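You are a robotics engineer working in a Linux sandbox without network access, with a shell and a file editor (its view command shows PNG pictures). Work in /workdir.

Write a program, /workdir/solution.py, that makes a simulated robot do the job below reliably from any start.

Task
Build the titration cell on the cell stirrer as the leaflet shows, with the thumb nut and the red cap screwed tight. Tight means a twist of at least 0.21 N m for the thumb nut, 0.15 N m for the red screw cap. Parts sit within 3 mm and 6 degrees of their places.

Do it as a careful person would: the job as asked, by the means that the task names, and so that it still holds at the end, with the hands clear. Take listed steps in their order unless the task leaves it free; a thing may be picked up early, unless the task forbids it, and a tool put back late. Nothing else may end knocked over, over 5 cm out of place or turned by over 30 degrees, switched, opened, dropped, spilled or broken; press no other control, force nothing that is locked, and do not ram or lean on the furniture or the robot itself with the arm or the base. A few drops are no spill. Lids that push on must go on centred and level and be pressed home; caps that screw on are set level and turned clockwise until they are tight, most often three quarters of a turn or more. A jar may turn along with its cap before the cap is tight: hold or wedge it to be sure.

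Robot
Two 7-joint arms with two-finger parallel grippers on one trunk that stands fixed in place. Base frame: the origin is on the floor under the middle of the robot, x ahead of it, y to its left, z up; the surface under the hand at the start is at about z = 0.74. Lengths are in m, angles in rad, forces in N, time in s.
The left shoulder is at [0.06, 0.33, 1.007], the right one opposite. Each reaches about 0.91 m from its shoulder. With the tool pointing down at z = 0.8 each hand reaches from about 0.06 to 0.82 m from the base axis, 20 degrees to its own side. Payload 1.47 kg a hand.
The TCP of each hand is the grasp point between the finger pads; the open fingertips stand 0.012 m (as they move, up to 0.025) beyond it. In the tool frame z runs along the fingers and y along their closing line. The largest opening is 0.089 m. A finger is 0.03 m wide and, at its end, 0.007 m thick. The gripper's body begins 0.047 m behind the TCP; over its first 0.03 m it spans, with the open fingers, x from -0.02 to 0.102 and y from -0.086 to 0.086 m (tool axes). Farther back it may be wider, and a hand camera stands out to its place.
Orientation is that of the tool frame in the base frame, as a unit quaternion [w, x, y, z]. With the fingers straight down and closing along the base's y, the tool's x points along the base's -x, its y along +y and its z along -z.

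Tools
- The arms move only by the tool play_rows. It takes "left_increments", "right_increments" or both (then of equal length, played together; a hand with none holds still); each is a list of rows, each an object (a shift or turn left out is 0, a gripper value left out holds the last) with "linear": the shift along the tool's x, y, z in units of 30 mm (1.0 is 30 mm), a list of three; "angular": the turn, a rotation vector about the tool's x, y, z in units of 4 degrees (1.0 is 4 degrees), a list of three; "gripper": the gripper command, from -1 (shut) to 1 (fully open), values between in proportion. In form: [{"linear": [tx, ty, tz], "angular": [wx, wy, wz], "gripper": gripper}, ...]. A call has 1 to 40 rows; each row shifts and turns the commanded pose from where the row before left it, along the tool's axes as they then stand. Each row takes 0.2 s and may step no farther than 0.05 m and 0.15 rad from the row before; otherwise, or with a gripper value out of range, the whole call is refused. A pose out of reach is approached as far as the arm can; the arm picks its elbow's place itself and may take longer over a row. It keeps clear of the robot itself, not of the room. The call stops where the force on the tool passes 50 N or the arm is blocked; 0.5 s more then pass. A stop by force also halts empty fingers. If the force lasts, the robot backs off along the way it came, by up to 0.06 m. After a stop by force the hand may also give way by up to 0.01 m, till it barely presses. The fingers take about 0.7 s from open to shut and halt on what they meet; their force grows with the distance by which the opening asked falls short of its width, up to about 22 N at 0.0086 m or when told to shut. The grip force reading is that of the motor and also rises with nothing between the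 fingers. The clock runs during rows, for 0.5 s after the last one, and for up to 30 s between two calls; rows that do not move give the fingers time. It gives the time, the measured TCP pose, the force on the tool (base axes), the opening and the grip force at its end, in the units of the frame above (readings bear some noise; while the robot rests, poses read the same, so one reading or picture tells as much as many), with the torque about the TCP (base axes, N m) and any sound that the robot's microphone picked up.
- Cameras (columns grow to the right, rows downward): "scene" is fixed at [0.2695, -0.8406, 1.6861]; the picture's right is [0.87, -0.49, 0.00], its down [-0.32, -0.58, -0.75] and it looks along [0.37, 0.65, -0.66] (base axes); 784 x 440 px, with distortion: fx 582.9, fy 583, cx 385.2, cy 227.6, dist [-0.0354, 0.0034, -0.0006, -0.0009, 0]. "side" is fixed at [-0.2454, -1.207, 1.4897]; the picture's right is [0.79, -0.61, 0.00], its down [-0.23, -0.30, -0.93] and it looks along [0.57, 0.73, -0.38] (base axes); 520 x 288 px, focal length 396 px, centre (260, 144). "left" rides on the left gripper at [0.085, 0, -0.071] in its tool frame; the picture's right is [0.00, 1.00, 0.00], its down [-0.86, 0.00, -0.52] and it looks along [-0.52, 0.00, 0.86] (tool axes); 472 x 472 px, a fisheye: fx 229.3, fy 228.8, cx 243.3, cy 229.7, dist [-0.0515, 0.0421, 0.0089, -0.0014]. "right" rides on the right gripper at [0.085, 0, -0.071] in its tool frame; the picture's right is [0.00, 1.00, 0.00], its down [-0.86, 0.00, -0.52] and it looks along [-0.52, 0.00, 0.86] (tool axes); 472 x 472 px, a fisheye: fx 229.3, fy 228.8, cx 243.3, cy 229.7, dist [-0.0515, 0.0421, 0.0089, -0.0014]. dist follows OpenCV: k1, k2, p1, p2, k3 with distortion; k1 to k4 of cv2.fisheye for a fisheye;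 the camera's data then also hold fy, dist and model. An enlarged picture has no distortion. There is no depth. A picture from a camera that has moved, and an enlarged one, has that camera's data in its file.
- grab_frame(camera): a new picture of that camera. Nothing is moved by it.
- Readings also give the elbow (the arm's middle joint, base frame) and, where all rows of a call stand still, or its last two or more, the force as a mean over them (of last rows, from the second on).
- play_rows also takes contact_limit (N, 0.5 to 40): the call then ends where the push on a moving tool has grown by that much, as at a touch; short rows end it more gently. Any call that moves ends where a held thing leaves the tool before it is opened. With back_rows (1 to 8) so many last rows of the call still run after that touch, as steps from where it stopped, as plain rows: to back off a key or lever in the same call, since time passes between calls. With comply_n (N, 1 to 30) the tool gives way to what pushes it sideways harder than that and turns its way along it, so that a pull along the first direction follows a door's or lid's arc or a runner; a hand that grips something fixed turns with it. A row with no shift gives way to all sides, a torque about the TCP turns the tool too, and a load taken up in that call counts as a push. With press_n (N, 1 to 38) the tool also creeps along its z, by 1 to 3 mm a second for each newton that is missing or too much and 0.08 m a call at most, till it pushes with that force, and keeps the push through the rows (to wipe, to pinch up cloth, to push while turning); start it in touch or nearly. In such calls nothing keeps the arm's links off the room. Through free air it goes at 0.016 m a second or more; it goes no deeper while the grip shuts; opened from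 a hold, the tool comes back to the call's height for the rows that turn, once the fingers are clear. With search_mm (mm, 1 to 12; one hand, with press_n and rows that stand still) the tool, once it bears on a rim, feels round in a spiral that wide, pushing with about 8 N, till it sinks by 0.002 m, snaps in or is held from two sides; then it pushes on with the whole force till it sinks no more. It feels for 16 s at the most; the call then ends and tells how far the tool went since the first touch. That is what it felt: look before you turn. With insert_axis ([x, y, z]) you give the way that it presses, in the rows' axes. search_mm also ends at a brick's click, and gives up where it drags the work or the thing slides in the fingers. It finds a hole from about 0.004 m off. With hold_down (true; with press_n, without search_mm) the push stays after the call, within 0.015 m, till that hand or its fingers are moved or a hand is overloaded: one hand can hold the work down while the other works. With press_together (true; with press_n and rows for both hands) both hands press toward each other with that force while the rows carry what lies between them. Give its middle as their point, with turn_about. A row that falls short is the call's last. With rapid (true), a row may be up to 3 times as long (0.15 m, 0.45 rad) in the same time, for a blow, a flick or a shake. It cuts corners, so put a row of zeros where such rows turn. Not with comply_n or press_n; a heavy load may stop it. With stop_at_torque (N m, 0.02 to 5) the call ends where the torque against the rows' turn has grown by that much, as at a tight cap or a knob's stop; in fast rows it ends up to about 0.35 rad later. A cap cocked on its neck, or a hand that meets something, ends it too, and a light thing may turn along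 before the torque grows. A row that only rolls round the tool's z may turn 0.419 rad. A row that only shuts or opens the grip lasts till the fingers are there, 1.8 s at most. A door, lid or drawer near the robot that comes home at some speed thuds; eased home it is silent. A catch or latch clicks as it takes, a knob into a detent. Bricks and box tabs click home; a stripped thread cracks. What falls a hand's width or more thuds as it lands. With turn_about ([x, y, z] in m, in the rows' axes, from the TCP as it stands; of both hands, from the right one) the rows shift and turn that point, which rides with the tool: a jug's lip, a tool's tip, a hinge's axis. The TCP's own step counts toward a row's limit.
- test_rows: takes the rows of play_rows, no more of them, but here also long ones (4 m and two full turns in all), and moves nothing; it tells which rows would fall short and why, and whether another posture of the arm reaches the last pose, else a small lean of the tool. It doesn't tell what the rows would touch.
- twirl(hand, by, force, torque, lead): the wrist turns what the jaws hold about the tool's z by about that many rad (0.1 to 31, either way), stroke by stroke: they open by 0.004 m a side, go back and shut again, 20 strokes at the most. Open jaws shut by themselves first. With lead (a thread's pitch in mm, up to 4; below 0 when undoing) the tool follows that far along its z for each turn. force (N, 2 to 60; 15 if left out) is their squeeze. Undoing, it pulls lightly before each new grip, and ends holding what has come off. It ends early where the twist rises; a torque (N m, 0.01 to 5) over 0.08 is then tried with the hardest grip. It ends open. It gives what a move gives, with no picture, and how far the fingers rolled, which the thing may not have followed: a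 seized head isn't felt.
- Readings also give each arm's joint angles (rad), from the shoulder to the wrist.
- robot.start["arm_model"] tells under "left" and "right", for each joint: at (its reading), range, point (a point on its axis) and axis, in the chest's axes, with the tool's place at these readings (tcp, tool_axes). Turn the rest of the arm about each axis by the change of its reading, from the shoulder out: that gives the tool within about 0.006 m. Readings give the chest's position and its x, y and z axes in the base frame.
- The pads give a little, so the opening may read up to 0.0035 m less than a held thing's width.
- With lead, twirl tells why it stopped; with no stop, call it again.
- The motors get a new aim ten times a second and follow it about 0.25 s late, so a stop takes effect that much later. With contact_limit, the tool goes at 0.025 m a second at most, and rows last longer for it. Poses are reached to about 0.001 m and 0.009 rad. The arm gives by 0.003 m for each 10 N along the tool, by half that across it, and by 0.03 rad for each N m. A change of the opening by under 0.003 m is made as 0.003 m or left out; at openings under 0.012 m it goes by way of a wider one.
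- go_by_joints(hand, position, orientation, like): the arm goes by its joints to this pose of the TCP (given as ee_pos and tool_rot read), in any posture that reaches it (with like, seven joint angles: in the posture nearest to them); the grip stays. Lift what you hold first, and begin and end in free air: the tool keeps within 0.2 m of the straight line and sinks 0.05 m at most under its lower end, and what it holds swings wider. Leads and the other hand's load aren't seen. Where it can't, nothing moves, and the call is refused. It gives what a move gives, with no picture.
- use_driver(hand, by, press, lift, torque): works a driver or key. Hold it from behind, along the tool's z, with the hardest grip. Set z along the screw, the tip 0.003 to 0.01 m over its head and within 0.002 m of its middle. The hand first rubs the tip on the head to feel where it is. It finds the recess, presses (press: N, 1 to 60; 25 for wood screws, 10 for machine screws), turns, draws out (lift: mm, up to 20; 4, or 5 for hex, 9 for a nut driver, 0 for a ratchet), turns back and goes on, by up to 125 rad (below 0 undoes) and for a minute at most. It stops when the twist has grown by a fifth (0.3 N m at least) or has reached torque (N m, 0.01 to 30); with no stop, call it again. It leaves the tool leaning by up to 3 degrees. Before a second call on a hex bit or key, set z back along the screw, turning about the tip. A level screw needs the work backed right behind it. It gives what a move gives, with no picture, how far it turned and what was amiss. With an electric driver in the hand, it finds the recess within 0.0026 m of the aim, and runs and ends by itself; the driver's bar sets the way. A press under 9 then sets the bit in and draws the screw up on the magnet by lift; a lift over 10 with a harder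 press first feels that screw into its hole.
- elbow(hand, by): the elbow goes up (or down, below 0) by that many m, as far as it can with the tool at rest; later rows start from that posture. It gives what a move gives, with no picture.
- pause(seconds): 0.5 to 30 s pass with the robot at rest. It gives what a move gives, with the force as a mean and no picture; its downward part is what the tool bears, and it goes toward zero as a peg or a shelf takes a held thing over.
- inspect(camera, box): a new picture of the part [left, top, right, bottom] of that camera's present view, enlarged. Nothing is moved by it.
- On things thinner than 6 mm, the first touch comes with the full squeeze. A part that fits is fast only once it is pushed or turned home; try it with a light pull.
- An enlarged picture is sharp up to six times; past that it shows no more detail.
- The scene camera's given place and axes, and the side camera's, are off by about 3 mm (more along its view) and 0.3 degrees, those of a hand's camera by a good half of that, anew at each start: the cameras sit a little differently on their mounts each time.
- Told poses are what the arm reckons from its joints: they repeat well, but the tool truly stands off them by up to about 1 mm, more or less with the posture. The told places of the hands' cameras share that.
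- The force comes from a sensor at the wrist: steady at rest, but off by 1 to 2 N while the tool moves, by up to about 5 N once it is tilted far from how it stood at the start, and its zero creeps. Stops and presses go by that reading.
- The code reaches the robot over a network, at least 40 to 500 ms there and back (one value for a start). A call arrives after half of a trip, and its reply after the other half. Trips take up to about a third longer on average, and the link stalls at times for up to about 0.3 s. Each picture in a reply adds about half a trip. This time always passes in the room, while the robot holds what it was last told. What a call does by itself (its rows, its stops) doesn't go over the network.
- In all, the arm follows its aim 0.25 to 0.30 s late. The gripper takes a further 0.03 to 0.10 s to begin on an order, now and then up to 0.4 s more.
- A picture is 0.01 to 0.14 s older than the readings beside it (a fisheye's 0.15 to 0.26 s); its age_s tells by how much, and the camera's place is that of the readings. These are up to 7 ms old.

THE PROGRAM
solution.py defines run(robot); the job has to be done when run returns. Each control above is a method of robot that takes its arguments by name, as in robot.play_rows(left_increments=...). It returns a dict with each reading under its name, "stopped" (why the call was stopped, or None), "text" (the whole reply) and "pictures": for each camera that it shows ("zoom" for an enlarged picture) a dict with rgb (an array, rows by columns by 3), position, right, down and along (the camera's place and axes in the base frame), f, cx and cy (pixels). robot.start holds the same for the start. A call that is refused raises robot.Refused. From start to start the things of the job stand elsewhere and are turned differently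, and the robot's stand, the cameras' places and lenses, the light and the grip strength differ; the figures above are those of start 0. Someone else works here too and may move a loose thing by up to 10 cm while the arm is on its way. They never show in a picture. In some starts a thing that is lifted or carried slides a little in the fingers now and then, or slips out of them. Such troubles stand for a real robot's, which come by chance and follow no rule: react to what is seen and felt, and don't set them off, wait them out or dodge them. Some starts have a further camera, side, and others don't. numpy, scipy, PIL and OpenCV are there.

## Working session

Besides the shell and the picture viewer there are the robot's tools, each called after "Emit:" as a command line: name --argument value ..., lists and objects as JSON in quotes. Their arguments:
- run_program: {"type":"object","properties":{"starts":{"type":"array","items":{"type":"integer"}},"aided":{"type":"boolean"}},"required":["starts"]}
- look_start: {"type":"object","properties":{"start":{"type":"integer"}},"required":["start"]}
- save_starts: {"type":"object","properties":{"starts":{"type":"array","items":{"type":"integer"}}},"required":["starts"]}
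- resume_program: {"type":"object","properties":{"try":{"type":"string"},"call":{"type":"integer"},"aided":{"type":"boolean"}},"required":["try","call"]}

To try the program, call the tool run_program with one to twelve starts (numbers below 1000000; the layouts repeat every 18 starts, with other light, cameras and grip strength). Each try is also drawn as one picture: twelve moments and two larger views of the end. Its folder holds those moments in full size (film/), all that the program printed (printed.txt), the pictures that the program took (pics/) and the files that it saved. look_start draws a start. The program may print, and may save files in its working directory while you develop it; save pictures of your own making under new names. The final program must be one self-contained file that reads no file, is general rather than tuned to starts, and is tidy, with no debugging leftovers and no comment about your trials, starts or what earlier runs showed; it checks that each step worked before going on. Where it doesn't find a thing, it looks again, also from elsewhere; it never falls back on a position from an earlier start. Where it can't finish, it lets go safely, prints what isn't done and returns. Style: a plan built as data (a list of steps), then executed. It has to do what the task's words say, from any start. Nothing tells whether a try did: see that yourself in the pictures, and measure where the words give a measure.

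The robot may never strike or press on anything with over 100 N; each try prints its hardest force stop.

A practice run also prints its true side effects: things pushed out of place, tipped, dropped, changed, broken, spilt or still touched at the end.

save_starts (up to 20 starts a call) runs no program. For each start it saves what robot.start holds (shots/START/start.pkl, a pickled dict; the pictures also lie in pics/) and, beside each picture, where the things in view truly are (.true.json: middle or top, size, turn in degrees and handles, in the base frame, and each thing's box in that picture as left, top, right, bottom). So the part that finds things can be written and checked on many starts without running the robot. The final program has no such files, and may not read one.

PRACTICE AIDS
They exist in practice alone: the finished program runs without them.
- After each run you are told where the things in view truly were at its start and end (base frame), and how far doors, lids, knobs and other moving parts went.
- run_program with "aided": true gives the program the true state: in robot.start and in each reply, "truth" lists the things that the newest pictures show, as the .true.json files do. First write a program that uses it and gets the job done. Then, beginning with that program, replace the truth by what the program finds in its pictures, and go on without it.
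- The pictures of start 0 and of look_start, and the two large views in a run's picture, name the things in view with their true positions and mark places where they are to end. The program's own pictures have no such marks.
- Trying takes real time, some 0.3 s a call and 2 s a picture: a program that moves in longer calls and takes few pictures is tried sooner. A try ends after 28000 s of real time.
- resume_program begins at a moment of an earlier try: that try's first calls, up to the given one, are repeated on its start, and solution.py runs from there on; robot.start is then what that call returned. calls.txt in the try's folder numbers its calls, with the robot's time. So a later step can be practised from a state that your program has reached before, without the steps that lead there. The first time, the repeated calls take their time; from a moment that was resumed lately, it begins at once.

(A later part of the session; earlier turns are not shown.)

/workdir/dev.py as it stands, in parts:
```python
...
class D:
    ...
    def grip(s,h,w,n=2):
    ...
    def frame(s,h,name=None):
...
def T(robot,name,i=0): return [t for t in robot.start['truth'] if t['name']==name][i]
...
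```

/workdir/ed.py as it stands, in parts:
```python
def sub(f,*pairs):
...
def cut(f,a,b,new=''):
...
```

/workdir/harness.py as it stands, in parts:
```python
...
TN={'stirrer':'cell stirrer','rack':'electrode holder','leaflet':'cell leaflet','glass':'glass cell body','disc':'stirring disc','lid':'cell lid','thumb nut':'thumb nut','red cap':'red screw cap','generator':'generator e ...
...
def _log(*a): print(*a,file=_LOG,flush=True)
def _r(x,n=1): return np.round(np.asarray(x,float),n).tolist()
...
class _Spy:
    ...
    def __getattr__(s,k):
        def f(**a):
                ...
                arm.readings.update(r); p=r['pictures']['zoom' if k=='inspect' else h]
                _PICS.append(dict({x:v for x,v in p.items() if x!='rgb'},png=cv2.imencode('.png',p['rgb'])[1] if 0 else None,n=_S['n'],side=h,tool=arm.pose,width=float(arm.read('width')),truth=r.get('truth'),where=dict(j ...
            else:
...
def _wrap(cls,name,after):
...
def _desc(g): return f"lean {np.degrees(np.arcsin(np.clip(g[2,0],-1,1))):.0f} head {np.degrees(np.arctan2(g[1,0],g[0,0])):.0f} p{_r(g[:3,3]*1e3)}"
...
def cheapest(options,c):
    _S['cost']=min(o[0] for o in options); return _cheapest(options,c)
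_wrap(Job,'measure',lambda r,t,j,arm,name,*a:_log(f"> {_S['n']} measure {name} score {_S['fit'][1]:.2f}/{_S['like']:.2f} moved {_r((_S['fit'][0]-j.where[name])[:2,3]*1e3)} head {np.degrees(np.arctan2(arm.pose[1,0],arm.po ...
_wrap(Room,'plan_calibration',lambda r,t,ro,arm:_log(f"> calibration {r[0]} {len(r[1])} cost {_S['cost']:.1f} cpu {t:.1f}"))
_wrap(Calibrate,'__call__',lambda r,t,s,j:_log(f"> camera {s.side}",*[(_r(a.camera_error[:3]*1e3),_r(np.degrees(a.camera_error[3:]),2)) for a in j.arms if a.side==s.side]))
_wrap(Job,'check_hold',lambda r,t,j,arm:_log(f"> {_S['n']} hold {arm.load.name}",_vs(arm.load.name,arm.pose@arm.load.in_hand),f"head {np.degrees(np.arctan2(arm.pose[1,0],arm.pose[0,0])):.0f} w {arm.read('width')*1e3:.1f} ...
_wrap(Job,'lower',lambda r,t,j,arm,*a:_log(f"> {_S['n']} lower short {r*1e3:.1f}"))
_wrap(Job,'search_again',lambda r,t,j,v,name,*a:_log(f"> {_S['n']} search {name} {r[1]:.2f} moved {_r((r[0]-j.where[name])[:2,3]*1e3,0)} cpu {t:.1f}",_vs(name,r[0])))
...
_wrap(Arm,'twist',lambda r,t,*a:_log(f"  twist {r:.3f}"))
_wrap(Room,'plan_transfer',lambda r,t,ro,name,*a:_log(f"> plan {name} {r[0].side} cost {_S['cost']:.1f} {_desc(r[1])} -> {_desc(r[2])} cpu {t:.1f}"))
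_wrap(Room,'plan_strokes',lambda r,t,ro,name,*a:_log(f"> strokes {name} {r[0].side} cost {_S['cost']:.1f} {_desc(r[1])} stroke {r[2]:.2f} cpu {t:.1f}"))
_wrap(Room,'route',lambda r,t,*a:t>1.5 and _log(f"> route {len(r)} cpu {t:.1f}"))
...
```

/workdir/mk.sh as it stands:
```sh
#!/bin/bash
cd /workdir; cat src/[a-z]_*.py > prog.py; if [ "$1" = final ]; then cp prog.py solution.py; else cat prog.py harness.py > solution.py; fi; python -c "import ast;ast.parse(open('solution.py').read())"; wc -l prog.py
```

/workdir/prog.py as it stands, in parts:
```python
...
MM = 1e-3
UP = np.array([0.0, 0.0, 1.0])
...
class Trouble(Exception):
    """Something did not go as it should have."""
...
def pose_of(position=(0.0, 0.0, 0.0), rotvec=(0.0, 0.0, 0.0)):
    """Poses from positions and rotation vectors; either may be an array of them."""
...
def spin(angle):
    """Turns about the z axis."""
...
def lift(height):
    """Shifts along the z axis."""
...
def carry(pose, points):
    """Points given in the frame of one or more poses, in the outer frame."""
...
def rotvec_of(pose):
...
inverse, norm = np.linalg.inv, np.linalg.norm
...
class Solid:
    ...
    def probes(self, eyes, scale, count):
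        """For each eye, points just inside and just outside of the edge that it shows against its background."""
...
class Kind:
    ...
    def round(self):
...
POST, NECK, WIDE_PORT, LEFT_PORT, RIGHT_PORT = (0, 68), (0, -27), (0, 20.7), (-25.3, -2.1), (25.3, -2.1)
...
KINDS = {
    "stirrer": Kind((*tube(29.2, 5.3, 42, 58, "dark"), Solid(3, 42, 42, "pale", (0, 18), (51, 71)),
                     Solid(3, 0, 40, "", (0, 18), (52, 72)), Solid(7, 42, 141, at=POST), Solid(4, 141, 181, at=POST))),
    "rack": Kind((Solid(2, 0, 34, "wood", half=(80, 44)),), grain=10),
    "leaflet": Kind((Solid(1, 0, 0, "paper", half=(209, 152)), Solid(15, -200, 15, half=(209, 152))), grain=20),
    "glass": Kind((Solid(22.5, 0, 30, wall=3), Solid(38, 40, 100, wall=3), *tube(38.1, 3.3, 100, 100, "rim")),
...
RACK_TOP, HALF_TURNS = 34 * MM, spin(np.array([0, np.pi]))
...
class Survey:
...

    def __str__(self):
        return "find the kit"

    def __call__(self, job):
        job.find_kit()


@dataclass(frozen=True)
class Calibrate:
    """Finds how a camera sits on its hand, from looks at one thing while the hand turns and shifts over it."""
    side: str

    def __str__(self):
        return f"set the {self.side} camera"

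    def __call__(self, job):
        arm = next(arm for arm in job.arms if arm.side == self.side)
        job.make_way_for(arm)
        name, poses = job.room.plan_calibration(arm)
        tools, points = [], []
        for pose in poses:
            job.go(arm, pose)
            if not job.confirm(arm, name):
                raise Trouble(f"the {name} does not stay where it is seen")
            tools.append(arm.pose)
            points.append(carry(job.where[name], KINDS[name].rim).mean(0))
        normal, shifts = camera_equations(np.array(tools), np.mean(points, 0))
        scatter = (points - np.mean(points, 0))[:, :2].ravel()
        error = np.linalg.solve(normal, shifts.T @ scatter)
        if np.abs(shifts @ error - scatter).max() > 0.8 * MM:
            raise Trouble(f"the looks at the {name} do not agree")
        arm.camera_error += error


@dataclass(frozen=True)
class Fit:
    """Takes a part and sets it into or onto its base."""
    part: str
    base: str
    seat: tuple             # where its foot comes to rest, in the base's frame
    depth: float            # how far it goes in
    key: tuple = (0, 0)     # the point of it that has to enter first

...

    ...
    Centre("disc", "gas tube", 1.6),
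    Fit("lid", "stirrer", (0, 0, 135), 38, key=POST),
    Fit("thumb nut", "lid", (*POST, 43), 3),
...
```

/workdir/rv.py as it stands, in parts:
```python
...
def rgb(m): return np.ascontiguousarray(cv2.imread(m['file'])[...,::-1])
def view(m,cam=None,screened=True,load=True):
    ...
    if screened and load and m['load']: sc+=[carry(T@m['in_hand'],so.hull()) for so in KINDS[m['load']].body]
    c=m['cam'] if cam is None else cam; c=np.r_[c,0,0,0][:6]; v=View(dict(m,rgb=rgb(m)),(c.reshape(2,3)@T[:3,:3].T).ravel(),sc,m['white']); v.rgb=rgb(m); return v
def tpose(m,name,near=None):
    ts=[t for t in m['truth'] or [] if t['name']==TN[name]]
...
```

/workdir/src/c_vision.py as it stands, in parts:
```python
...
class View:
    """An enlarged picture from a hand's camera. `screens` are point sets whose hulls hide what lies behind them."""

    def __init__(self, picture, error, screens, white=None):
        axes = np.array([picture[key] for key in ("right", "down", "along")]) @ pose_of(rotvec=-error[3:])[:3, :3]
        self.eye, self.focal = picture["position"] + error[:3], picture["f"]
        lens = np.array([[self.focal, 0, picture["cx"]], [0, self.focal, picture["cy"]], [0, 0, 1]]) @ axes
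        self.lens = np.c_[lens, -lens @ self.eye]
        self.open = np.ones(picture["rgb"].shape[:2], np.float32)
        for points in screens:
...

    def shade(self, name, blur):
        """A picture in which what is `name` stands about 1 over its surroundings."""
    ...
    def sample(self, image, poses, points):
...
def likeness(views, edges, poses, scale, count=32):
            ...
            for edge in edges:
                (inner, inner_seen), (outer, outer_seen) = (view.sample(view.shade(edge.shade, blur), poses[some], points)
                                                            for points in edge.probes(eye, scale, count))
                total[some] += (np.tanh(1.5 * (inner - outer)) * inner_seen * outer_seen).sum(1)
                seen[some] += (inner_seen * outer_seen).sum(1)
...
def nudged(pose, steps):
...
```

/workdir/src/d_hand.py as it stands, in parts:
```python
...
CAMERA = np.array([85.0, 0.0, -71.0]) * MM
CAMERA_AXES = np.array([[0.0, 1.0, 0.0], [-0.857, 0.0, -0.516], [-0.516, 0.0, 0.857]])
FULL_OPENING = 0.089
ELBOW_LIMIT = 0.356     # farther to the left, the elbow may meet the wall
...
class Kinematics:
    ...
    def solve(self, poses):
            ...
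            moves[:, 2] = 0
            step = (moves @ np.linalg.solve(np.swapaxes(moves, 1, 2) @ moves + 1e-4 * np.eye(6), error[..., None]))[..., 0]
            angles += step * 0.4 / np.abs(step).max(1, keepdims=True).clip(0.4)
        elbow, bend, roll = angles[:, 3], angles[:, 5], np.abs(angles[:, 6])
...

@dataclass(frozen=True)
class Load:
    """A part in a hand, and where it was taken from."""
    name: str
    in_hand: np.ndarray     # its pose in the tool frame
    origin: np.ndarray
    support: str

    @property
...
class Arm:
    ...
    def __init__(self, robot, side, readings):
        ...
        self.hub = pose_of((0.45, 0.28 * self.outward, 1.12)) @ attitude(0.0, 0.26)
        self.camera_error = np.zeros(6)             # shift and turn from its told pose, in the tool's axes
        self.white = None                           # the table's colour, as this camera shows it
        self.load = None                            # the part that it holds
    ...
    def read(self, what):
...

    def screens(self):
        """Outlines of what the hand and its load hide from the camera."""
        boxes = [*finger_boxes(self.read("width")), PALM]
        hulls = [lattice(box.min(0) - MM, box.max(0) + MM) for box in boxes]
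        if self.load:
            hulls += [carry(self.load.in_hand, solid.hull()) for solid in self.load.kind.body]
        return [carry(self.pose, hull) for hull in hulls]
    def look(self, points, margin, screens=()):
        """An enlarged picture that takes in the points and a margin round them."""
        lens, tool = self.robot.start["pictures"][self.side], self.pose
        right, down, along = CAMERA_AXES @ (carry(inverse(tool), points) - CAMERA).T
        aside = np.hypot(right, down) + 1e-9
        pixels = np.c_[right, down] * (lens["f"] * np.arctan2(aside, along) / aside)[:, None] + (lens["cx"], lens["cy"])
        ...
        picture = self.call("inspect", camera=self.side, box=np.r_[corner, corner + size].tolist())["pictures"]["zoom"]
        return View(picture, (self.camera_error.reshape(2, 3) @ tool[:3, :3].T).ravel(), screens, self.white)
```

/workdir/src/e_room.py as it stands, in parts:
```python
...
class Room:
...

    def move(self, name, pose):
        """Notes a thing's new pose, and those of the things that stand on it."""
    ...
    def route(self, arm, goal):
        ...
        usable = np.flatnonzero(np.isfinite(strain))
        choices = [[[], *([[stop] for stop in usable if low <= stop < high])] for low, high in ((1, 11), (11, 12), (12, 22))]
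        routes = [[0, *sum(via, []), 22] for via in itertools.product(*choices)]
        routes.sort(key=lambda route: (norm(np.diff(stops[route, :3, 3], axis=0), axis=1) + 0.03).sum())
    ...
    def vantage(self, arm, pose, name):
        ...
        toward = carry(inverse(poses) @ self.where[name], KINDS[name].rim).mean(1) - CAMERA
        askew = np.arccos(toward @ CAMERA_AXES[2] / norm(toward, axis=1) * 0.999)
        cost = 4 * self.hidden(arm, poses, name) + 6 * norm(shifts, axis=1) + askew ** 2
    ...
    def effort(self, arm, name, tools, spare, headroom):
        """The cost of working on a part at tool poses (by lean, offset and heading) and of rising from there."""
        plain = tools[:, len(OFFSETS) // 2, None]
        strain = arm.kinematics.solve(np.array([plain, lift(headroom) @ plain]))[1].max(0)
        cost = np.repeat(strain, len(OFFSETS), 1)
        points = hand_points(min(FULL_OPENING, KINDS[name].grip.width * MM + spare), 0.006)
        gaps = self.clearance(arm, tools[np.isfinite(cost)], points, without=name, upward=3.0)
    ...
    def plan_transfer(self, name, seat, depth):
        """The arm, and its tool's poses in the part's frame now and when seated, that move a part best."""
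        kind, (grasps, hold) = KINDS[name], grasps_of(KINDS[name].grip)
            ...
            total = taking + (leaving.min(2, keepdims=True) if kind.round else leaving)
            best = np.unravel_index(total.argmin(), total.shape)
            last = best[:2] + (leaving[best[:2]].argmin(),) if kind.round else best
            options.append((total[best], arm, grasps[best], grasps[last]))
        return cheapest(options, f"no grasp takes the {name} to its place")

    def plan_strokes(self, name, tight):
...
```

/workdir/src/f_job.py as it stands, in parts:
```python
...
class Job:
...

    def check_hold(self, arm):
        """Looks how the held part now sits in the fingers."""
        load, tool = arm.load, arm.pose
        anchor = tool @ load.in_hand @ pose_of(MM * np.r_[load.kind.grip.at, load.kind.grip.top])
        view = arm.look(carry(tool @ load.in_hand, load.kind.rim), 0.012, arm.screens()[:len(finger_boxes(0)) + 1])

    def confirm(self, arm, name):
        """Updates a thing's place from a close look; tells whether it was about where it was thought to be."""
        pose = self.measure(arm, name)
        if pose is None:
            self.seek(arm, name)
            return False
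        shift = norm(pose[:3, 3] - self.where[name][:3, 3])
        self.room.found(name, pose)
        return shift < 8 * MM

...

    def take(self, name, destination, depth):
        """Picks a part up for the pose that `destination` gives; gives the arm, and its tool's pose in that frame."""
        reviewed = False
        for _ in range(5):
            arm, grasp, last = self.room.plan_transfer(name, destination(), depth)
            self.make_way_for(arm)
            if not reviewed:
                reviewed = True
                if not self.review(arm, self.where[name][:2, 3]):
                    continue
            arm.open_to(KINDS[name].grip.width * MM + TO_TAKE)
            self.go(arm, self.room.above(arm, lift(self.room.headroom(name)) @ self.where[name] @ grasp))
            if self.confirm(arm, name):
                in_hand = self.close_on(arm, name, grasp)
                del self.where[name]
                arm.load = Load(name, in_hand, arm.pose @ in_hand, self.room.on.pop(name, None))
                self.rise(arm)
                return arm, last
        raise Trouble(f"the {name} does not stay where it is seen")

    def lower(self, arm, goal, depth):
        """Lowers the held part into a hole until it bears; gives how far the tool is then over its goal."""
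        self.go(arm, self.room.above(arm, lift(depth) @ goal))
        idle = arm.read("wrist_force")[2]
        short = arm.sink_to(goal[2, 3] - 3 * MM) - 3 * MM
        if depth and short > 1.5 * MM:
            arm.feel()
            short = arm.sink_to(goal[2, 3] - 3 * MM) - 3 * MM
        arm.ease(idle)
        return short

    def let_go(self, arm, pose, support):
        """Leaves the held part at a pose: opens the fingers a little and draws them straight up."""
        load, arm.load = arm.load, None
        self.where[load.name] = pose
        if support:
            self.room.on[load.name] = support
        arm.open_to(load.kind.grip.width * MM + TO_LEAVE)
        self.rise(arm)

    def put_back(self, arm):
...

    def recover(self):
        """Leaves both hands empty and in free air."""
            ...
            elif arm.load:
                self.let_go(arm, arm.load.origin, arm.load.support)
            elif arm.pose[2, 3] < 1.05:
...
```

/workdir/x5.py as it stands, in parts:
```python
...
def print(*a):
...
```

```bash
cd /workdir; cat > p1.py <<'E'
from ed import *
sub('src/c_vision.py',
('''    def __init__(self, picture, error, screens, white=None):
        axes = np.array([picture[key] for key in ("right", "down", "along")]) @ pose_of(rotvec=-error[3:])[:3, :3]
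        self.eye, self.focal = picture["position"] + error[:3], picture["f"]
        lens = np.array([[self.focal, 0, picture["cx"]], [0, self.focal, picture["cy"]], [0, 0, 1]]) @ axes
        self.lens = np.c_[lens, -lens @ self.eye]
''','''    def __init__(self, picture, camera, screens, white=None):
        self.eye, self.focal = camera[:3, 3], picture["f"]
        lens = np.array([[self.focal, 0, picture["cx"]], [0, self.focal, picture["cy"]], [0, 0, 1]])
        self.lens = lens @ inverse(camera)[:3]
'''),
('''                (inner, inner_seen), (outer, outer_seen) = (view.sample(view.shade(edge.shade, blur), poses[some], points)
                                                            for points in edge.probes(eye, scale, count))
''','''                image = view.shade(edge.shade, blur)
                (inner, inner_seen), (outer, outer_seen) = (view.sample(image, poses[some], points)
                                                            for points in edge.probes(eye, scale, count))
'''))
sub('src/d_hand.py',
('''CAMERA_AXES = np.array([[0.0, 1.0, 0.0], [-0.857, 0.0, -0.516], [-0.516, 0.0, 0.857]])
''','''MOUNT = pose_of(CAMERA, (0, np.radians(-31.12), 0)) @ spin(np.pi / 2)      # its axes: right, down and along
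'''),
('''        self.camera_error = np.zeros(6)             # shift and turn from its told pose, in the tool's axes
''','''        self.mount = MOUNT                          # the camera's pose in the tool frame
'''),
('''        lens, tool = self.robot.start["pictures"][self.side], self.pose
        right, down, along = CAMERA_AXES @ (carry(inverse(tool), points) - CAMERA).T
''','''        lens, camera = self.robot.start["pictures"][self.side], self.pose @ self.mount
        right, down, along = carry(inverse(camera), points).T
'''),
('''        return View(picture, (self.camera_error.reshape(2, 3) @ tool[:3, :3].T).ravel(), screens, self.white)''',
'''        return View(picture, camera, screens, self.white)'''),
('''    """A part in a hand, and where it was taken from."""
    name: str
    in_hand: np.ndarray     # its pose in the tool frame
    origin: np.ndarray
    support: str
''','''    """A part in a hand, and where it was taken from."""
    name: str
    in_hand: np.ndarray     # its pose in the tool frame
    support: str            # what it stood in; None for the table
    origin: np.ndarray      # its pose on that
'''),
('''@dataclass(frozen=True)
class Load:''','''@dataclass
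class Load:'''),
('''    def screens(self):
        """Outlines of what the hand and its load hide from the camera."""''','''    def screens(self, with_load=True):
        """Outlines of what the hand and its load hide from the camera."""'''),
('''        if self.load:
            hulls +=''','''        if self.load and with_load:
            hulls +='''),
('''            step = (moves @ np.linalg.solve(np.swapaxes(moves, 1, 2) @ moves + 1e-4 * np.eye(6), error[..., None]))[..., 0]
''','''            damped = np.swapaxes(moves, 1, 2) @ moves + 1e-4 * np.eye(6)
            step = (moves @ np.linalg.solve(damped, error[..., None]))[..., 0]
'''))
sub('src/e_room.py',
('toward @ CAMERA_AXES[2] /','toward @ MOUNT[:3, 2] /'),
('''        plain = tools[:, len(OFFSETS) // 2, None]
        strain = arm.kinematics.solve(np.array([plain, lift(headroom) @ plain]))[1].max(0)
        cost = np.repeat(strain, len(OFFSETS), 1)
''','''        plain = tools[:, tools.shape[1] // 2, None]
        strain = arm.kinematics.solve(np.array([plain, lift(headroom) @ plain]))[1].max(0)
        cost = np.repeat(strain, tools.shape[1], 1)
'''),
('''        """The arm, and its tool's poses in the part's frame now and when seated, that move a part best."""''',
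'''        """The arm, and its tool's pose in the part's frame, that move a part best."""'''),
('''            best = np.unravel_index(total.argmin(), total.shape)
            last = best[:2] + (leaving[best[:2]].argmin(),) if kind.round else best
            options.append((total[best], arm, grasps[best], grasps[last]))
        return cheapest(options, f"no grasp takes the {name} to its place")
''','''            options.append((total.min(), arm, grasps[np.unravel_index(total.argmin(), total.shape)]))
        return cheapest(options, f"no grasp takes the {name} to its place")

    def plan_seating(self, arm, seat, depth, drag=(0.0, 0.0, 0.0)):
        """The best turn for the held part at a seat; if it is to drag, the fingers should close along that way."""
        load = arm.load
        if not load.kind.round:
            return np.eye(4)
        tools = seat @ spin(HEADINGS) @ inverse(load.in_hand)
        cost = self.effort(arm, load.name, tools[None, None], TO_LEAVE, depth + 0.03)[0, 0]
        cost += 6 * norm(np.cross(tools[:, :3, 1], drag), axis=1) ** 2
        return cheapest(zip(cost, spin(HEADINGS)), f"the {load.name} cannot be brought to its place")[0]
'''),
('''        choices = [[[], *([[stop] for stop in usable if low <= stop < high])] for low, high in ((1, 11), (11, 12), (12, 22))]
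''','''        choices = [[[]] + [[stop] for stop in usable if low <= stop < high]
                   for low, high in itertools.pairwise((1, 11, 12, 22))]
'''))
cut('src/f_job.py','    def check_hold','    def confirm','''    def check_hold(self, arm):
        """Looks how the held part now sits in the fingers: it may have slid along them and turned between them."""
        load, tool = arm.load, arm.pose
        kind, pose, closing = load.kind, tool @ load.in_hand, tool[:3, 1]
        lever = pose[:3, :3] @ np.r_[kind.grip.at, kind.grip.top] * MM
        turns = [closing / max(kind.extent, kind.height / 4)] + [UP / kind.extent] * (not kind.round)
        ways = [np.r_[shift, 0, 0, 0] for shift in (UP, np.cross(UP, closing))]
        ways += [np.r_[np.cross(lever, turn), turn] for turn in turns]
        arm.rest()
        view = arm.look(carry(pose, kind.points), 0.012, arm.screens(with_load=False))
        pose, score = refine([view], kind.edges, pose, np.array(ways), CLOSE_SCALES)
        if not kind.round and score > SEEN:
            load.in_hand = inverse(tool) @ pose

''')
cut('src/f_job.py','    def take(','    def recover','''    def take(self, name, destination, depth):
        """Picks a part up for the pose that `destination` gives; gives the arm that holds it."""
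        reviewed = False
        for _ in range(5):
            arm, grasp = self.room.plan_transfer(name, destination(), depth)
            self.make_way_for(arm)
            if not reviewed:
                reviewed = True
                if not self.review(arm, self.where[name][:2, 3]):
                    continue
            arm.open_to(KINDS[name].grip.width * MM + TO_TAKE)
            self.go(arm, self.room.above(arm, lift(self.room.headroom(name)) @ self.where[name] @ grasp))
            if self.confirm(arm, name):
                in_hand = self.close_on(arm, name, grasp)
                support = self.room.on.pop(name, None)
                del self.where[name]
                arm.load = Load(name, in_hand, support, inverse(self.room.frame(support)) @ arm.pose @ in_hand)
                self.check_hold(arm)
                self.rise(arm)
                return arm
        raise Trouble(f"the {name} does not stay where it is seen")

    def aim_at(self, arm, base, seat, depth, drag=(0.0, 0.0, 0.0)):
        """Sights a base and the held part; gives the tool's pose that brings the part to a seat on that base."""
        def goal():
            return self.room.frame(base) @ seat @ turn @ inverse(arm.load.in_hand)

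        turn = self.room.plan_seating(arm, self.room.frame(base) @ seat, depth, drag)
        if base:
            self.sight(arm, base, lambda: self.room.above(arm, lift(depth) @ goal()))
        self.check_hold(arm)
        return goal()

    def lower(self, arm, goal, depth):
        """Lowers the held part until it bears, into a hole if `depth` is given; checks that it got all the way."""
        self.go(arm, self.room.above(arm, lift(depth) @ goal))
        idle = arm.read("wrist_force")[2]
        short = arm.sink_to(goal[2, 3] - 4 * MM) - 4 * MM
        if depth and short > 1.5 * MM and arm.load.kind.round:
            arm.feel()
            short = arm.sink_to(goal[2, 3] - 4 * MM) - 4 * MM
        arm.ease(idle)
        return short

    def let_go(self, arm, support, seat):
        """Leaves the held part at a seat on its support: opens the fingers a little and draws them straight up."""
        load, arm.load = arm.load, None
        self.where[load.name] = self.room.frame(support) @ seat
        if support:
            self.room.on[load.name] = support
        arm.open_to(load.kind.grip.width * MM + TO_LEAVE)
        self.rise(arm)

    def put_back(self, arm):
        load = arm.load
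        depth = RACK_TOP - load.origin[2, 3] if load.support == "rack" else 0.0
        for _ in range(3):
            short = self.lower(arm, self.aim_at(arm, load.support, load.origin, depth), depth)
            if -3 * MM < short < 7 * MM:
                break
            self.rise(arm)
        self.let_go(arm, load.support, load.origin)

''')
sub('src/f_job.py',('self.let_go(arm, arm.load.origin, arm.load.support)','self.let_go(arm, arm.load.support, arm.load.origin)'))
sub('src/e_room.py',('''    def move(self, name, pose):''','''    def frame(self, name):
        """A thing's pose; the base frame for None, which stands for the table."""
        return self.where[name] if name else np.eye(4)

    def move(self, name, pose):'''))
sub('src/g_steps.py',('        arm.camera_error += error\n','        arm.mount = nudged(arm.mount, error[None])[0]\n'))
cut('src/g_steps.py','    key: tuple = (0, 0)','@dataclass(frozen=True)\nclass Screw','''
    def __str__(self):
        return f"fit the {self.part}"

    def fetch(self, job, seat):
        """Takes the part and sights its base; gives the arm, and its tool's goal."""
        arm = job.take(self.part, lambda: job.where[self.base] @ seat, self.depth * MM)
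        return arm, job.aim_at(arm, self.base, seat, self.depth * MM)

    def __call__(self, job):
        seat = pose_of(MM * np.array(self.seat))
        arm, goal = self.fetch(job, seat)
        # a part that has slid in the fingers is home while the tool is still short of its goal
        if not -3 < job.lower(arm, goal, self.depth * MM) / MM < np.clip(self.depth - 3, 1.5, 6):
            raise Trouble(f"the {self.part} does not go in")
        job.let_go(arm, self.base, seat)
        for height in (0.0, 0.05):
            job.go(arm, job.room.vantage(arm, lift(height) @ arm.aim, self.part))
            pose = job.measure(arm, self.part)
            if pose is not None and norm((pose - job.where[self.part])[:3, 3]) < 3.5 * MM:
                return
        raise Trouble(f"the {self.part} is not seen in its place")


@dataclass(frozen=True)
class Drop(Fit):
    """Takes a part as deep into its base as the fingers go, and lets go of it there."""
    fall: float = 0

    def __call__(self, job):
        seat = pose_of(MM * np.array(self.seat))
        arm, goal = self.fetch(job, lift(self.fall * MM) @ seat)
        job.go(arm, job.room.above(arm, lift(self.depth * MM) @ goal))
        arm.sink_to(goal[2, 3], 4.0)
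        job.let_go(arm, self.base, seat)
        job.go(arm, job.room.vantage(arm, arm.aim, self.part))
        if job.measure(arm, self.part) is None:
            raise Trouble(f"the {self.part} is not seen in the {self.base}")


@dataclass(frozen=True)
class Centre:
    """Draws a part that lies off the middle of its vessel to the middle, with the tip of a rod pressed on it."""
    part: str
    rod: str
    tolerance: float

    def __str__(self):
        return f"centre the {self.part}"

    def offset(self, job, arm):
        """Where the part lies, from the middle of its vessel, as seen from straight above."""
        vessel = job.room.on[self.part]
        job.go(arm, job.room.vantage(arm, arm.aim, self.part))
        pose = job.measure(arm, self.part) if job.confirm(arm, vessel) else None
        if pose is None:
            raise Trouble(f"the {self.part} is not seen in the {vessel}")
        job.where[self.part] = pose
        return (pose - job.where[vessel])[:3, 3] * (1, 1, 0)

    def __call__(self, job):
        def top():
            return job.where[self.part] @ lift(KINDS[self.part].height)

        offset = self.offset(job, min(job.arms, key=lambda arm: norm(arm.pose[:3, 3] - top()[:3, 3])))
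        if norm(offset) < self.tolerance * MM:
            return
        vessel = job.room.on[self.part]
        depth = job.where[vessel][2, 3] + KINDS[vessel].height - top()[2, 3]
        arm = job.take(self.rod, lambda: pose_of(-offset) @ top(), depth)
        for _ in range(6):
            spot, way = pose_of(-0.4 * offset) @ top(), -offset / norm(offset)
            job.lower(arm, job.aim_at(arm, vessel, inverse(job.where[vessel]) @ spot, depth, way), 0.0)
            arm.press_along(way * (1.1 * norm(offset) + MM), 5.0)
            job.rise(arm)
            offset = self.offset(job, arm)
            if norm(offset) < self.tolerance * MM:
                return job.put_back(arm)
        raise Trouble(f"the {self.part} does not come to the middle")


''')
sub('src/g_steps.py',(', 38, key=POST),',', 38),'))
sub('harness.py',('cam=arm.camera_error.copy()','mount=arm.mount'),
('''*[(_r(a.camera_error[:3]*1e3),_r(np.degrees(a.camera_error[3:]),2)) for''','''*[(_r((a.mount-MOUNT)[:3,3]*1e3),_r(np.degrees(rotvec_of(a.mount@inverse(MOUNT))),2)) for'''),
(''' -> {_desc(r[2])} cpu {t:.1f}"))
_wrap(Room,'plan_strokes\'''',''' cpu {t:.1f}"))
_wrap(Room,'plan_seating',lambda r,t,ro,arm,seat,*a:_log(f"> seating {_desc(seat@r@inverse(arm.load.in_hand))} cost {_S['cost']:.1f}"))
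_wrap(Room,'plan_strokes\''''),
('''    _S['cost']=min(o[0] for o in options);''','''    options=list(options); _S['cost']=min([o[0] for o in options],default=np.inf);'''))
cut('harness.py',"_wrap(Job,'check_hold'","_wrap(Job,'lower'",'''def _cen(name,pose):
    "error of the box centre against the truth, and tilt"
    ts=[t for t in (_S['truth'] or []) if t['name']==TN[name]]
    c=carry(pose,np.array([[0,0.018*(name=='lid'),KINDS[name].height/2]]))[0]
    s=f"tilt {np.degrees(np.arccos(min(1,pose[2,2]))):.0f}"
    if not ts: return s
    t=min(ts,key=lambda t:norm(t['centre']-c))
    return f"{_r((c-t['centre'])*1e3)} {s}/{t['tilt']}"+('' if KINDS[name].round else f" yaw {(np.degrees(np.arctan2(pose[1,0],pose[0,0]))-t['yaw']+180)%360-180:.1f}")
def _ch(f):
    def g(j,arm):
        old=arm.load.in_hand; f(j,arm); n=arm.load.name
        _log(f"> {_S['n']} hold {n} was {_cen(n,arm.pose@old)} fit {_S['fit'][1]:.2f} {_cen(n,_S['fit'][0])} head {np.degrees(np.arctan2(arm.pose[1,0],arm.pose[0,0])):.0f} w {arm.read('width')*1e3:.1f}")
    return g
Job.check_hold=_ch(Job.check_hold)
''')
cut('rv.py',"    c=m['cam'] if cam","def tpose","    v=View(dict(m,rgb=rgb(m)),T@m.get('mount',MOUNT),sc,m['white']); v.rgb=rgb(m); return v\n")
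E
python p1.py && ./mk.sh && python - <<'E'
exec(open('prog.py').read())
print(MOUNT.round(4))
E
```

```text
1254 prog.py
[[ 0.     -0.8561 -0.5168  0.085 ]
 [ 1.      0.      0.      0.    ]
 [ 0.     -0.5168  0.8561 -0.071 ]
 [ 0.      0.      0.      1.    ]]
```

Emit:
run_program --starts '[4,1,3,5,6,7]' --aided true

```text
start 4: the program ran to its end; ended at 1293 s after 1017 calls; force stops 0; side effects: none; picture: runs/028_start4/film.png
truly, at the start (base frame, m): cell stirrer middle [0.386, -0.149, 0.831], turned 114.0 degrees; glass cell body middle [0.383, 0.099, 0.79], turned 38.0 degrees; stirring disc middle [0.608, 0.143, 0.745], turned 132.0 degrees; cell lid middle [0.469, 0.301, 0.76], turned -99.0 degrees; rubber septum middle [0.565, -0.304, 0.774], turned -99.0 degrees; wide joint sleeve middle [0.582, -0.185, 0.772], turned -99.0 degrees; narrow joint sleeve middle [0.576, -0.225, 0.772], turned -99.0 degrees; narrow joint sleeve middle [0.571, -0.265, 0.772], turned -99.0 degrees; generator electrode middle [0.678, -0.075, 0.785], turned 149.0 degrees; orange drying tube middle [0.628, -0.233, 0.793], turned -99.0 degrees; black indicator electrode middle [0.622, -0.272, 0.796], turned -99.0 degrees; gas inlet tube middle [0.616, -0.312, 0.794], turned -99.0 degrees; thumb nut middle [0.407, -0.036, 0.748], turned 164.0 degrees; red screw cap middle [0.605, 0.025, 0.751], turned -106.0 degrees; electrode holder middle [0.599, -0.249, 0.757], turned -99.0 degrees; turntable knob middle [0.5, -0.495, 0.748], turned 90.0 degrees
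truly, at the end (base frame, m): cell stirrer middle [0.387, -0.151, 0.831], turned 113.0 degrees; glass cell body middle [0.404, -0.143, 0.832], turned 11.0 degrees; stirring disc middle [0.405, -0.142, 0.791], turned 96.0 degrees; cell lid middle [0.387, -0.151, 0.896], turned 111.0 degrees; rubber septum middle [0.428, -0.135, 0.916], turned -78.0 degrees; wide joint sleeve middle [0.384, -0.151, 0.893], turned -89.0 degrees; narrow joint sleeve middle [0.415, -0.167, 0.893], turned -127.0 degrees; narrow joint sleeve middle [0.397, -0.12, 0.893], turned 178.0 degrees; generator electrode middle [0.384, -0.151, 0.884], turned 169.0 degrees; orange drying tube middle [0.384, -0.151, 0.948], turned -72.0 degrees; black indicator electrode middle [0.415, -0.167, 0.891], turned -106.0 degrees; gas inlet tube middle [0.398, -0.12, 0.889], turned -126.0 degrees; thumb nut middle [0.341, -0.17, 0.918], turned 41.0 degrees; red screw cap middle [0.428, -0.135, 0.916], turned 33.0 degrees

start 1: the program ran to its end; ended at 1230 s after 832 calls; force stops 0; side effects: none; picture: runs/028_start1/film.png
truly, at the start (base frame, m): cell stirrer middle [0.66, -0.01, 0.831], turned 168.0 degrees; glass cell body middle [0.456, 0.172, 0.79], turned -45.0 degrees; stirring disc middle [0.685, 0.284, 0.745], turned 0.0 degrees; cell lid middle [0.597, 0.15, 0.76], turned -77.0 degrees; rubber septum middle [0.585, -0.275, 0.774], turned -105.0 degrees; wide joint sleeve middle [0.617, -0.159, 0.772], turned -105.0 degrees; narrow joint sleeve middle [0.606, -0.198, 0.772], turned -105.0 degrees; narrow joint sleeve middle [0.596, -0.236, 0.772], turned -105.0 degrees; generator electrode middle [0.491, -0.212, 0.785], turned 41.0 degrees; orange drying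 tube middle [0.657, -0.211, 0.793], turned -105.0 degrees; black indicator electrode middle [0.646, -0.25, 0.796], turned -105.0 degrees; gas inlet tube middle [0.635, -0.289, 0.794], turned -105.0 degrees; thumb nut middle [0.733, 0.21, 0.748], turned 132.0 degrees; red screw cap middle [0.53, -0.054, 0.751], turned 21.0 degrees; electrode holder middle [0.626, -0.224, 0.757], turned -105.0 degrees
truly, at the end (base frame, m): cell stirrer middle [0.658, -0.008, 0.831], turned 169.0 degrees; glass cell body middle [0.662, 0.01, 0.832], turned -56.0 degrees; stirring disc middle [0.664, 0.012, 0.791], turned -36.0 degrees; cell lid middle [0.659, -0.008, 0.896], turned 168.0 degrees; rubber septum middle [0.669, 0.035, 0.917], turned -88.0 degrees; wide joint sleeve middle [0.659, -0.011, 0.893], turned 22.0 degrees; narrow joint sleeve middle [0.689, 0.007, 0.893], turned -109.0 degrees; narrow joint sleeve middle [0.638, 0.017, 0.893], turned -84.0 degrees; generator electrode middle [0.659, -0.012, 0.884], turned 128.0 degrees; orange drying tube middle [0.659, -0.012, 0.948], turned -88.0 degrees; black indicator electrode middle [0.689, 0.007, 0.891], turned -119.0 degrees; gas inlet tube middle [0.639, 0.016, 0.889], turned -73.0 degrees; thumb nut middle [0.649, -0.057, 0.918], turned 83.0 degrees; red screw cap middle [0.668, 0.035, 0.916], turned -153.0 degrees

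start 3: the program ran to its end; ended at 1045 s after 741 calls; force stops 0; side effects: none; picture: runs/028_start3/film.png
truly, at the start (base frame, m): cell stirrer middle [0.712, -0.02, 0.831], turned -91.0 degrees; glass cell body middle [0.624, 0.164, 0.79], turned -164.0 degrees; stirring disc middle [0.528, -0.098, 0.745], turned 179.0 degrees; cell lid middle [0.557, 0.308, 0.76], turned 8.0 degrees; rubber septum middle [0.7, -0.291, 0.774], turned -72.0 degrees; wide joint sleeve middle [0.664, -0.176, 0.772], turned -72.0 degrees; narrow joint sleeve middle [0.676, -0.215, 0.772], turned -72.0 degrees; narrow joint sleeve middle [0.688, -0.253, 0.772], turned -72.0 degrees; generator electrode middle [0.516, -0.038, 0.785], turned 20.0 degrees; orange drying tube middle [0.726, -0.199, 0.793], turned -72.0 degrees; black indicator electrode middle [0.738, -0.237, 0.796], turned -72.0 degrees; gas inlet tube middle [0.75, -0.275, 0.794], turned -72.0 degrees; thumb nut middle [0.77, 0.193, 0.748], turned -149.0 degrees; red screw cap middle [0.588, 0.069, 0.751], turned 31.0 degrees; brass spacer middle [0.59, -0.605, 0.748], turned 90.0 degrees; brass spacer middle [0.59, -0.555, 0.748], turned 90.0 degrees
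truly, at the end (base frame, m): cell stirrer middle [0.712, -0.02, 0.831], turned -91.0 degrees; glass cell body middle [0.695, -0.02, 0.832], turned -175.0 degrees; stirring disc middle [0.696, -0.021, 0.791], turned -151.0 degrees; cell lid middle [0.712, -0.02, 0.896], turned -91.0 degrees; rubber septum middle [0.668, -0.02, 0.917], turned -50.0 degrees; wide joint sleeve middle [0.715, -0.02, 0.893], turned -92.0 degrees; narrow joint sleeve middle [0.693, 0.006, 0.893], turned -49.0 degrees; narrow joint sleeve middle [0.692, -0.045, 0.893], turned -99.0 degrees; generator electrode middle [0.715, -0.019, 0.884], turned -31.0 degrees; orange drying tube middle [0.715, -0.019, 0.948], turned -42.0 degrees; black indicator electrode middle [0.693, 0.007, 0.891], turned 38.0 degrees; gas inlet tube middle [0.693, -0.045, 0.889], turned -103.0 degrees; thumb nut middle [0.762, -0.021, 0.918], turned -162.0 degrees; red screw cap middle [0.668, -0.02, 0.916], turned -172.0 degrees

start 5: the program ran to its end; ended at 1016 s after 690 calls; force stops 0; side effects: none; picture: runs/028_start5/film.png
truly, at the start (base frame, m): cell stirrer middle [0.663, -0.089, 0.831], turned -84.0 degrees; glass cell body middle [0.577, 0.042, 0.79], turned 14.0 degrees; stirring disc middle [0.481, -0.179, 0.745], turned 103.0 degrees; cell lid middle [0.724, 0.242, 0.76], turned -141.0 degrees; rubber septum middle [0.652, -0.314, 0.774], turned -95.0 degrees; wide joint sleeve middle [0.662, -0.195, 0.772], turned -95.0 degrees; narrow joint sleeve middle [0.658, -0.235, 0.772], turned -95.0 degrees; narrow joint sleeve middle [0.655, -0.275, 0.772], turned -95.0 degrees; generator electrode middle [0.611, 0.145, 0.785], turned -158.0 degrees; orange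 drying tube middle [0.71, -0.239, 0.793], turned -95.0 degrees; black indicator electrode middle [0.707, -0.279, 0.796], turned -95.0 degrees; gas inlet tube middle [0.704, -0.319, 0.794], turned -95.0 degrees; thumb nut middle [0.552, 0.152, 0.748], turned -27.0 degrees; red screw cap middle [0.403, -0.084, 0.751], turned -175.0 degrees; electrode holder middle [0.683, -0.257, 0.757], turned -95.0 degrees
truly, at the end (base frame, m): cell stirrer middle [0.663, -0.089, 0.831], turned -85.0 degrees; glass cell body middle [0.646, -0.091, 0.832], turned -10.0 degrees; stirring disc middle [0.647, -0.089, 0.791], turned 98.0 degrees; cell lid middle [0.663, -0.089, 0.896], turned -85.0 degrees; rubber septum middle [0.618, -0.092, 0.916], turned -71.0 degrees; wide joint sleeve middle [0.661, -0.196, 0.772], turned -94.0 degrees; narrow joint sleeve middle [0.64, -0.065, 0.893], turned -136.0 degrees; narrow joint sleeve middle [0.645, -0.116, 0.893], turned -179.0 degrees; generator electrode middle [0.611, 0.145, 0.785], turned -158.0 degrees; orange drying tube middle [0.71, -0.239, 0.793], turned -94.0 degrees; black indicator electrode middle [0.707, -0.279, 0.796], turned -94.0 degrees; gas inlet tube middle [0.704, -0.319, 0.794], turned -94.0 degrees; thumb nut middle [0.713, -0.084, 0.918], turned -79.0 degrees; red screw cap middle [0.618, -0.092, 0.916], turned -24.0 degrees
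T 130 the disc is not seen in the glass
T 190 the fingers did not close on the lid
T 654 a finger met something beside the wide sleeve
T 665 a finger met something beside the wide sleeve
T 676 a finger met something beside the wide sleeve
T 687 a finger met something beside the wide sleeve
Stopped: a finger met something beside the wide sleeve. Not done: fit the wide sleeve; fit the black electrode; fit the gas tube; fit the generator; fit the drying tube.

start 6: the program ran to its end; ended at 1226 s after 681 calls; force stops 0; side effects: none; picture: runs/028_start6/film.png
truly, at the start (base frame, m): cell stirrer middle [0.668, -0.079, 0.831], turned -100.0 degrees; glass cell body middle [0.689, 0.082, 0.79], turned -12.0 degrees; stirring disc middle [0.539, 0.111, 0.745], turned 141.0 degrees; cell lid middle [0.574, 0.307, 0.76], turned 45.0 degrees; rubber septum middle [0.615, -0.315, 0.774], turned -98.0 degrees; wide joint sleeve middle [0.631, -0.196, 0.772], turned -98.0 degrees; narrow joint sleeve middle [0.626, -0.236, 0.772], turned -98.0 degrees; narrow joint sleeve middle [0.621, -0.276, 0.772], turned -98.0 degrees; generator electrode middle [0.47, -0.275, 0.785], turned 90.0 degrees; orange drying tube middle [0.678, -0.243, 0.793], turned -98.0 degrees; black indicator electrode middle [0.672, -0.282, 0.796], turned -98.0 degrees; gas inlet tube middle [0.667, -0.322, 0.794], turned -98.0 degrees; thumb nut middle [0.507, 0.196, 0.748], turned 178.0 degrees; red screw cap middle [0.486, -0.207, 0.751], turned -174.0 degrees; electrode holder middle [0.649, -0.259, 0.757], turned -98.0 degrees
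truly, at the end (base frame, m): cell stirrer middle [0.668, -0.079, 0.831], turned -101.0 degrees; glass cell body middle [0.65, -0.075, 0.832], turned -23.0 degrees; stirring disc middle [0.65, -0.076, 0.791], turned 138.0 degrees; cell lid middle [0.667, -0.079, 0.896], turned -101.0 degrees; rubber septum middle [0.624, -0.071, 0.917], turned -80.0 degrees; wide joint sleeve middle [0.67, -0.079, 0.893], turned -119.0 degrees; narrow joint sleeve middle [0.653, -0.05, 0.893], turned 0.0 degrees; narrow joint sleeve middle [0.643, -0.101, 0.893], turned 165.0 degrees; generator electrode middle [0.671, -0.079, 0.884], turned 68.0 degrees; orange drying tube middle [0.671, -0.079, 0.948], turned -79.0 degrees; black indicator electrode middle [0.653, -0.05, 0.891], turned -148.0 degrees; gas inlet tube middle [0.643, -0.101, 0.889], turned -149.0 degrees; thumb nut middle [0.717, -0.089, 0.918], turned 109.0 degrees; red screw cap middle [0.624, -0.071, 0.916], turned -21.0 degrees

start 7: the program ran to its end; ended at 1068 s after 782 calls; force stops 0; side effects: none; picture: runs/028_start7/film.png
truly, at the start (base frame, m): cell stirrer middle [0.609, -0.068, 0.831], turned -92.0 degrees; glass cell body middle [0.418, 0.094, 0.79], turned -56.0 degrees; stirring disc middle [0.639, 0.152, 0.745], turned -39.0 degrees; cell lid middle [0.75, 0.244, 0.76], turned -75.0 degrees; rubber septum middle [0.668, -0.28, 0.774], turned -114.0 degrees; wide joint sleeve middle [0.716, -0.17, 0.772], turned -114.0 degrees; narrow joint sleeve middle [0.7, -0.206, 0.772], turned -114.0 degrees; narrow joint sleeve middle [0.684, -0.243, 0.772], turned -114.0 degrees; generator electrode middle [0.588, -0.235, 0.785], turned -61.0 degrees; orange drying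 tube middle [0.748, -0.228, 0.793], turned -114.0 degrees; black indicator electrode middle [0.731, -0.264, 0.796], turned -114.0 degrees; gas inlet tube middle [0.715, -0.301, 0.794], turned -114.0 degrees; thumb nut middle [0.693, 0.059, 0.748], turned 168.0 degrees; red screw cap middle [0.476, -0.07, 0.751], turned 26.0 degrees; brass spacer middle [0.54, -0.605, 0.748], turned 90.0 degrees; brass spacer middle [0.54, -0.655, 0.748], turned 90.0 degrees
truly, at the end (base frame, m): cell stirrer middle [0.609, -0.068, 0.831], turned -92.0 degrees; glass cell body middle [0.592, -0.068, 0.832], turned -88.0 degrees; stirring disc middle [0.591, -0.068, 0.791], turned -37.0 degrees; cell lid middle [0.609, -0.067, 0.896], turned -93.0 degrees; rubber septum middle [0.565, -0.065, 0.917], turned -86.0 degrees; wide joint sleeve middle [0.613, -0.068, 0.893], turned -126.0 degrees; narrow joint sleeve middle [0.591, -0.04, 0.893], turned -137.0 degrees; narrow joint sleeve middle [0.588, -0.092, 0.893], turned 173.0 degrees; generator electrode middle [0.613, -0.068, 0.884], turned -73.0 degrees; orange drying tube middle [0.612, -0.068, 0.948], turned -87.0 degrees; black indicator electrode middle [0.591, -0.04, 0.891], turned -136.0 degrees; gas inlet tube middle [0.588, -0.092, 0.889], turned -156.0 degrees; thumb nut middle [0.659, -0.07, 0.918], turned 122.0 degrees; red screw cap middle [0.565, -0.065, 0.916], turned 179.0 degrees
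```

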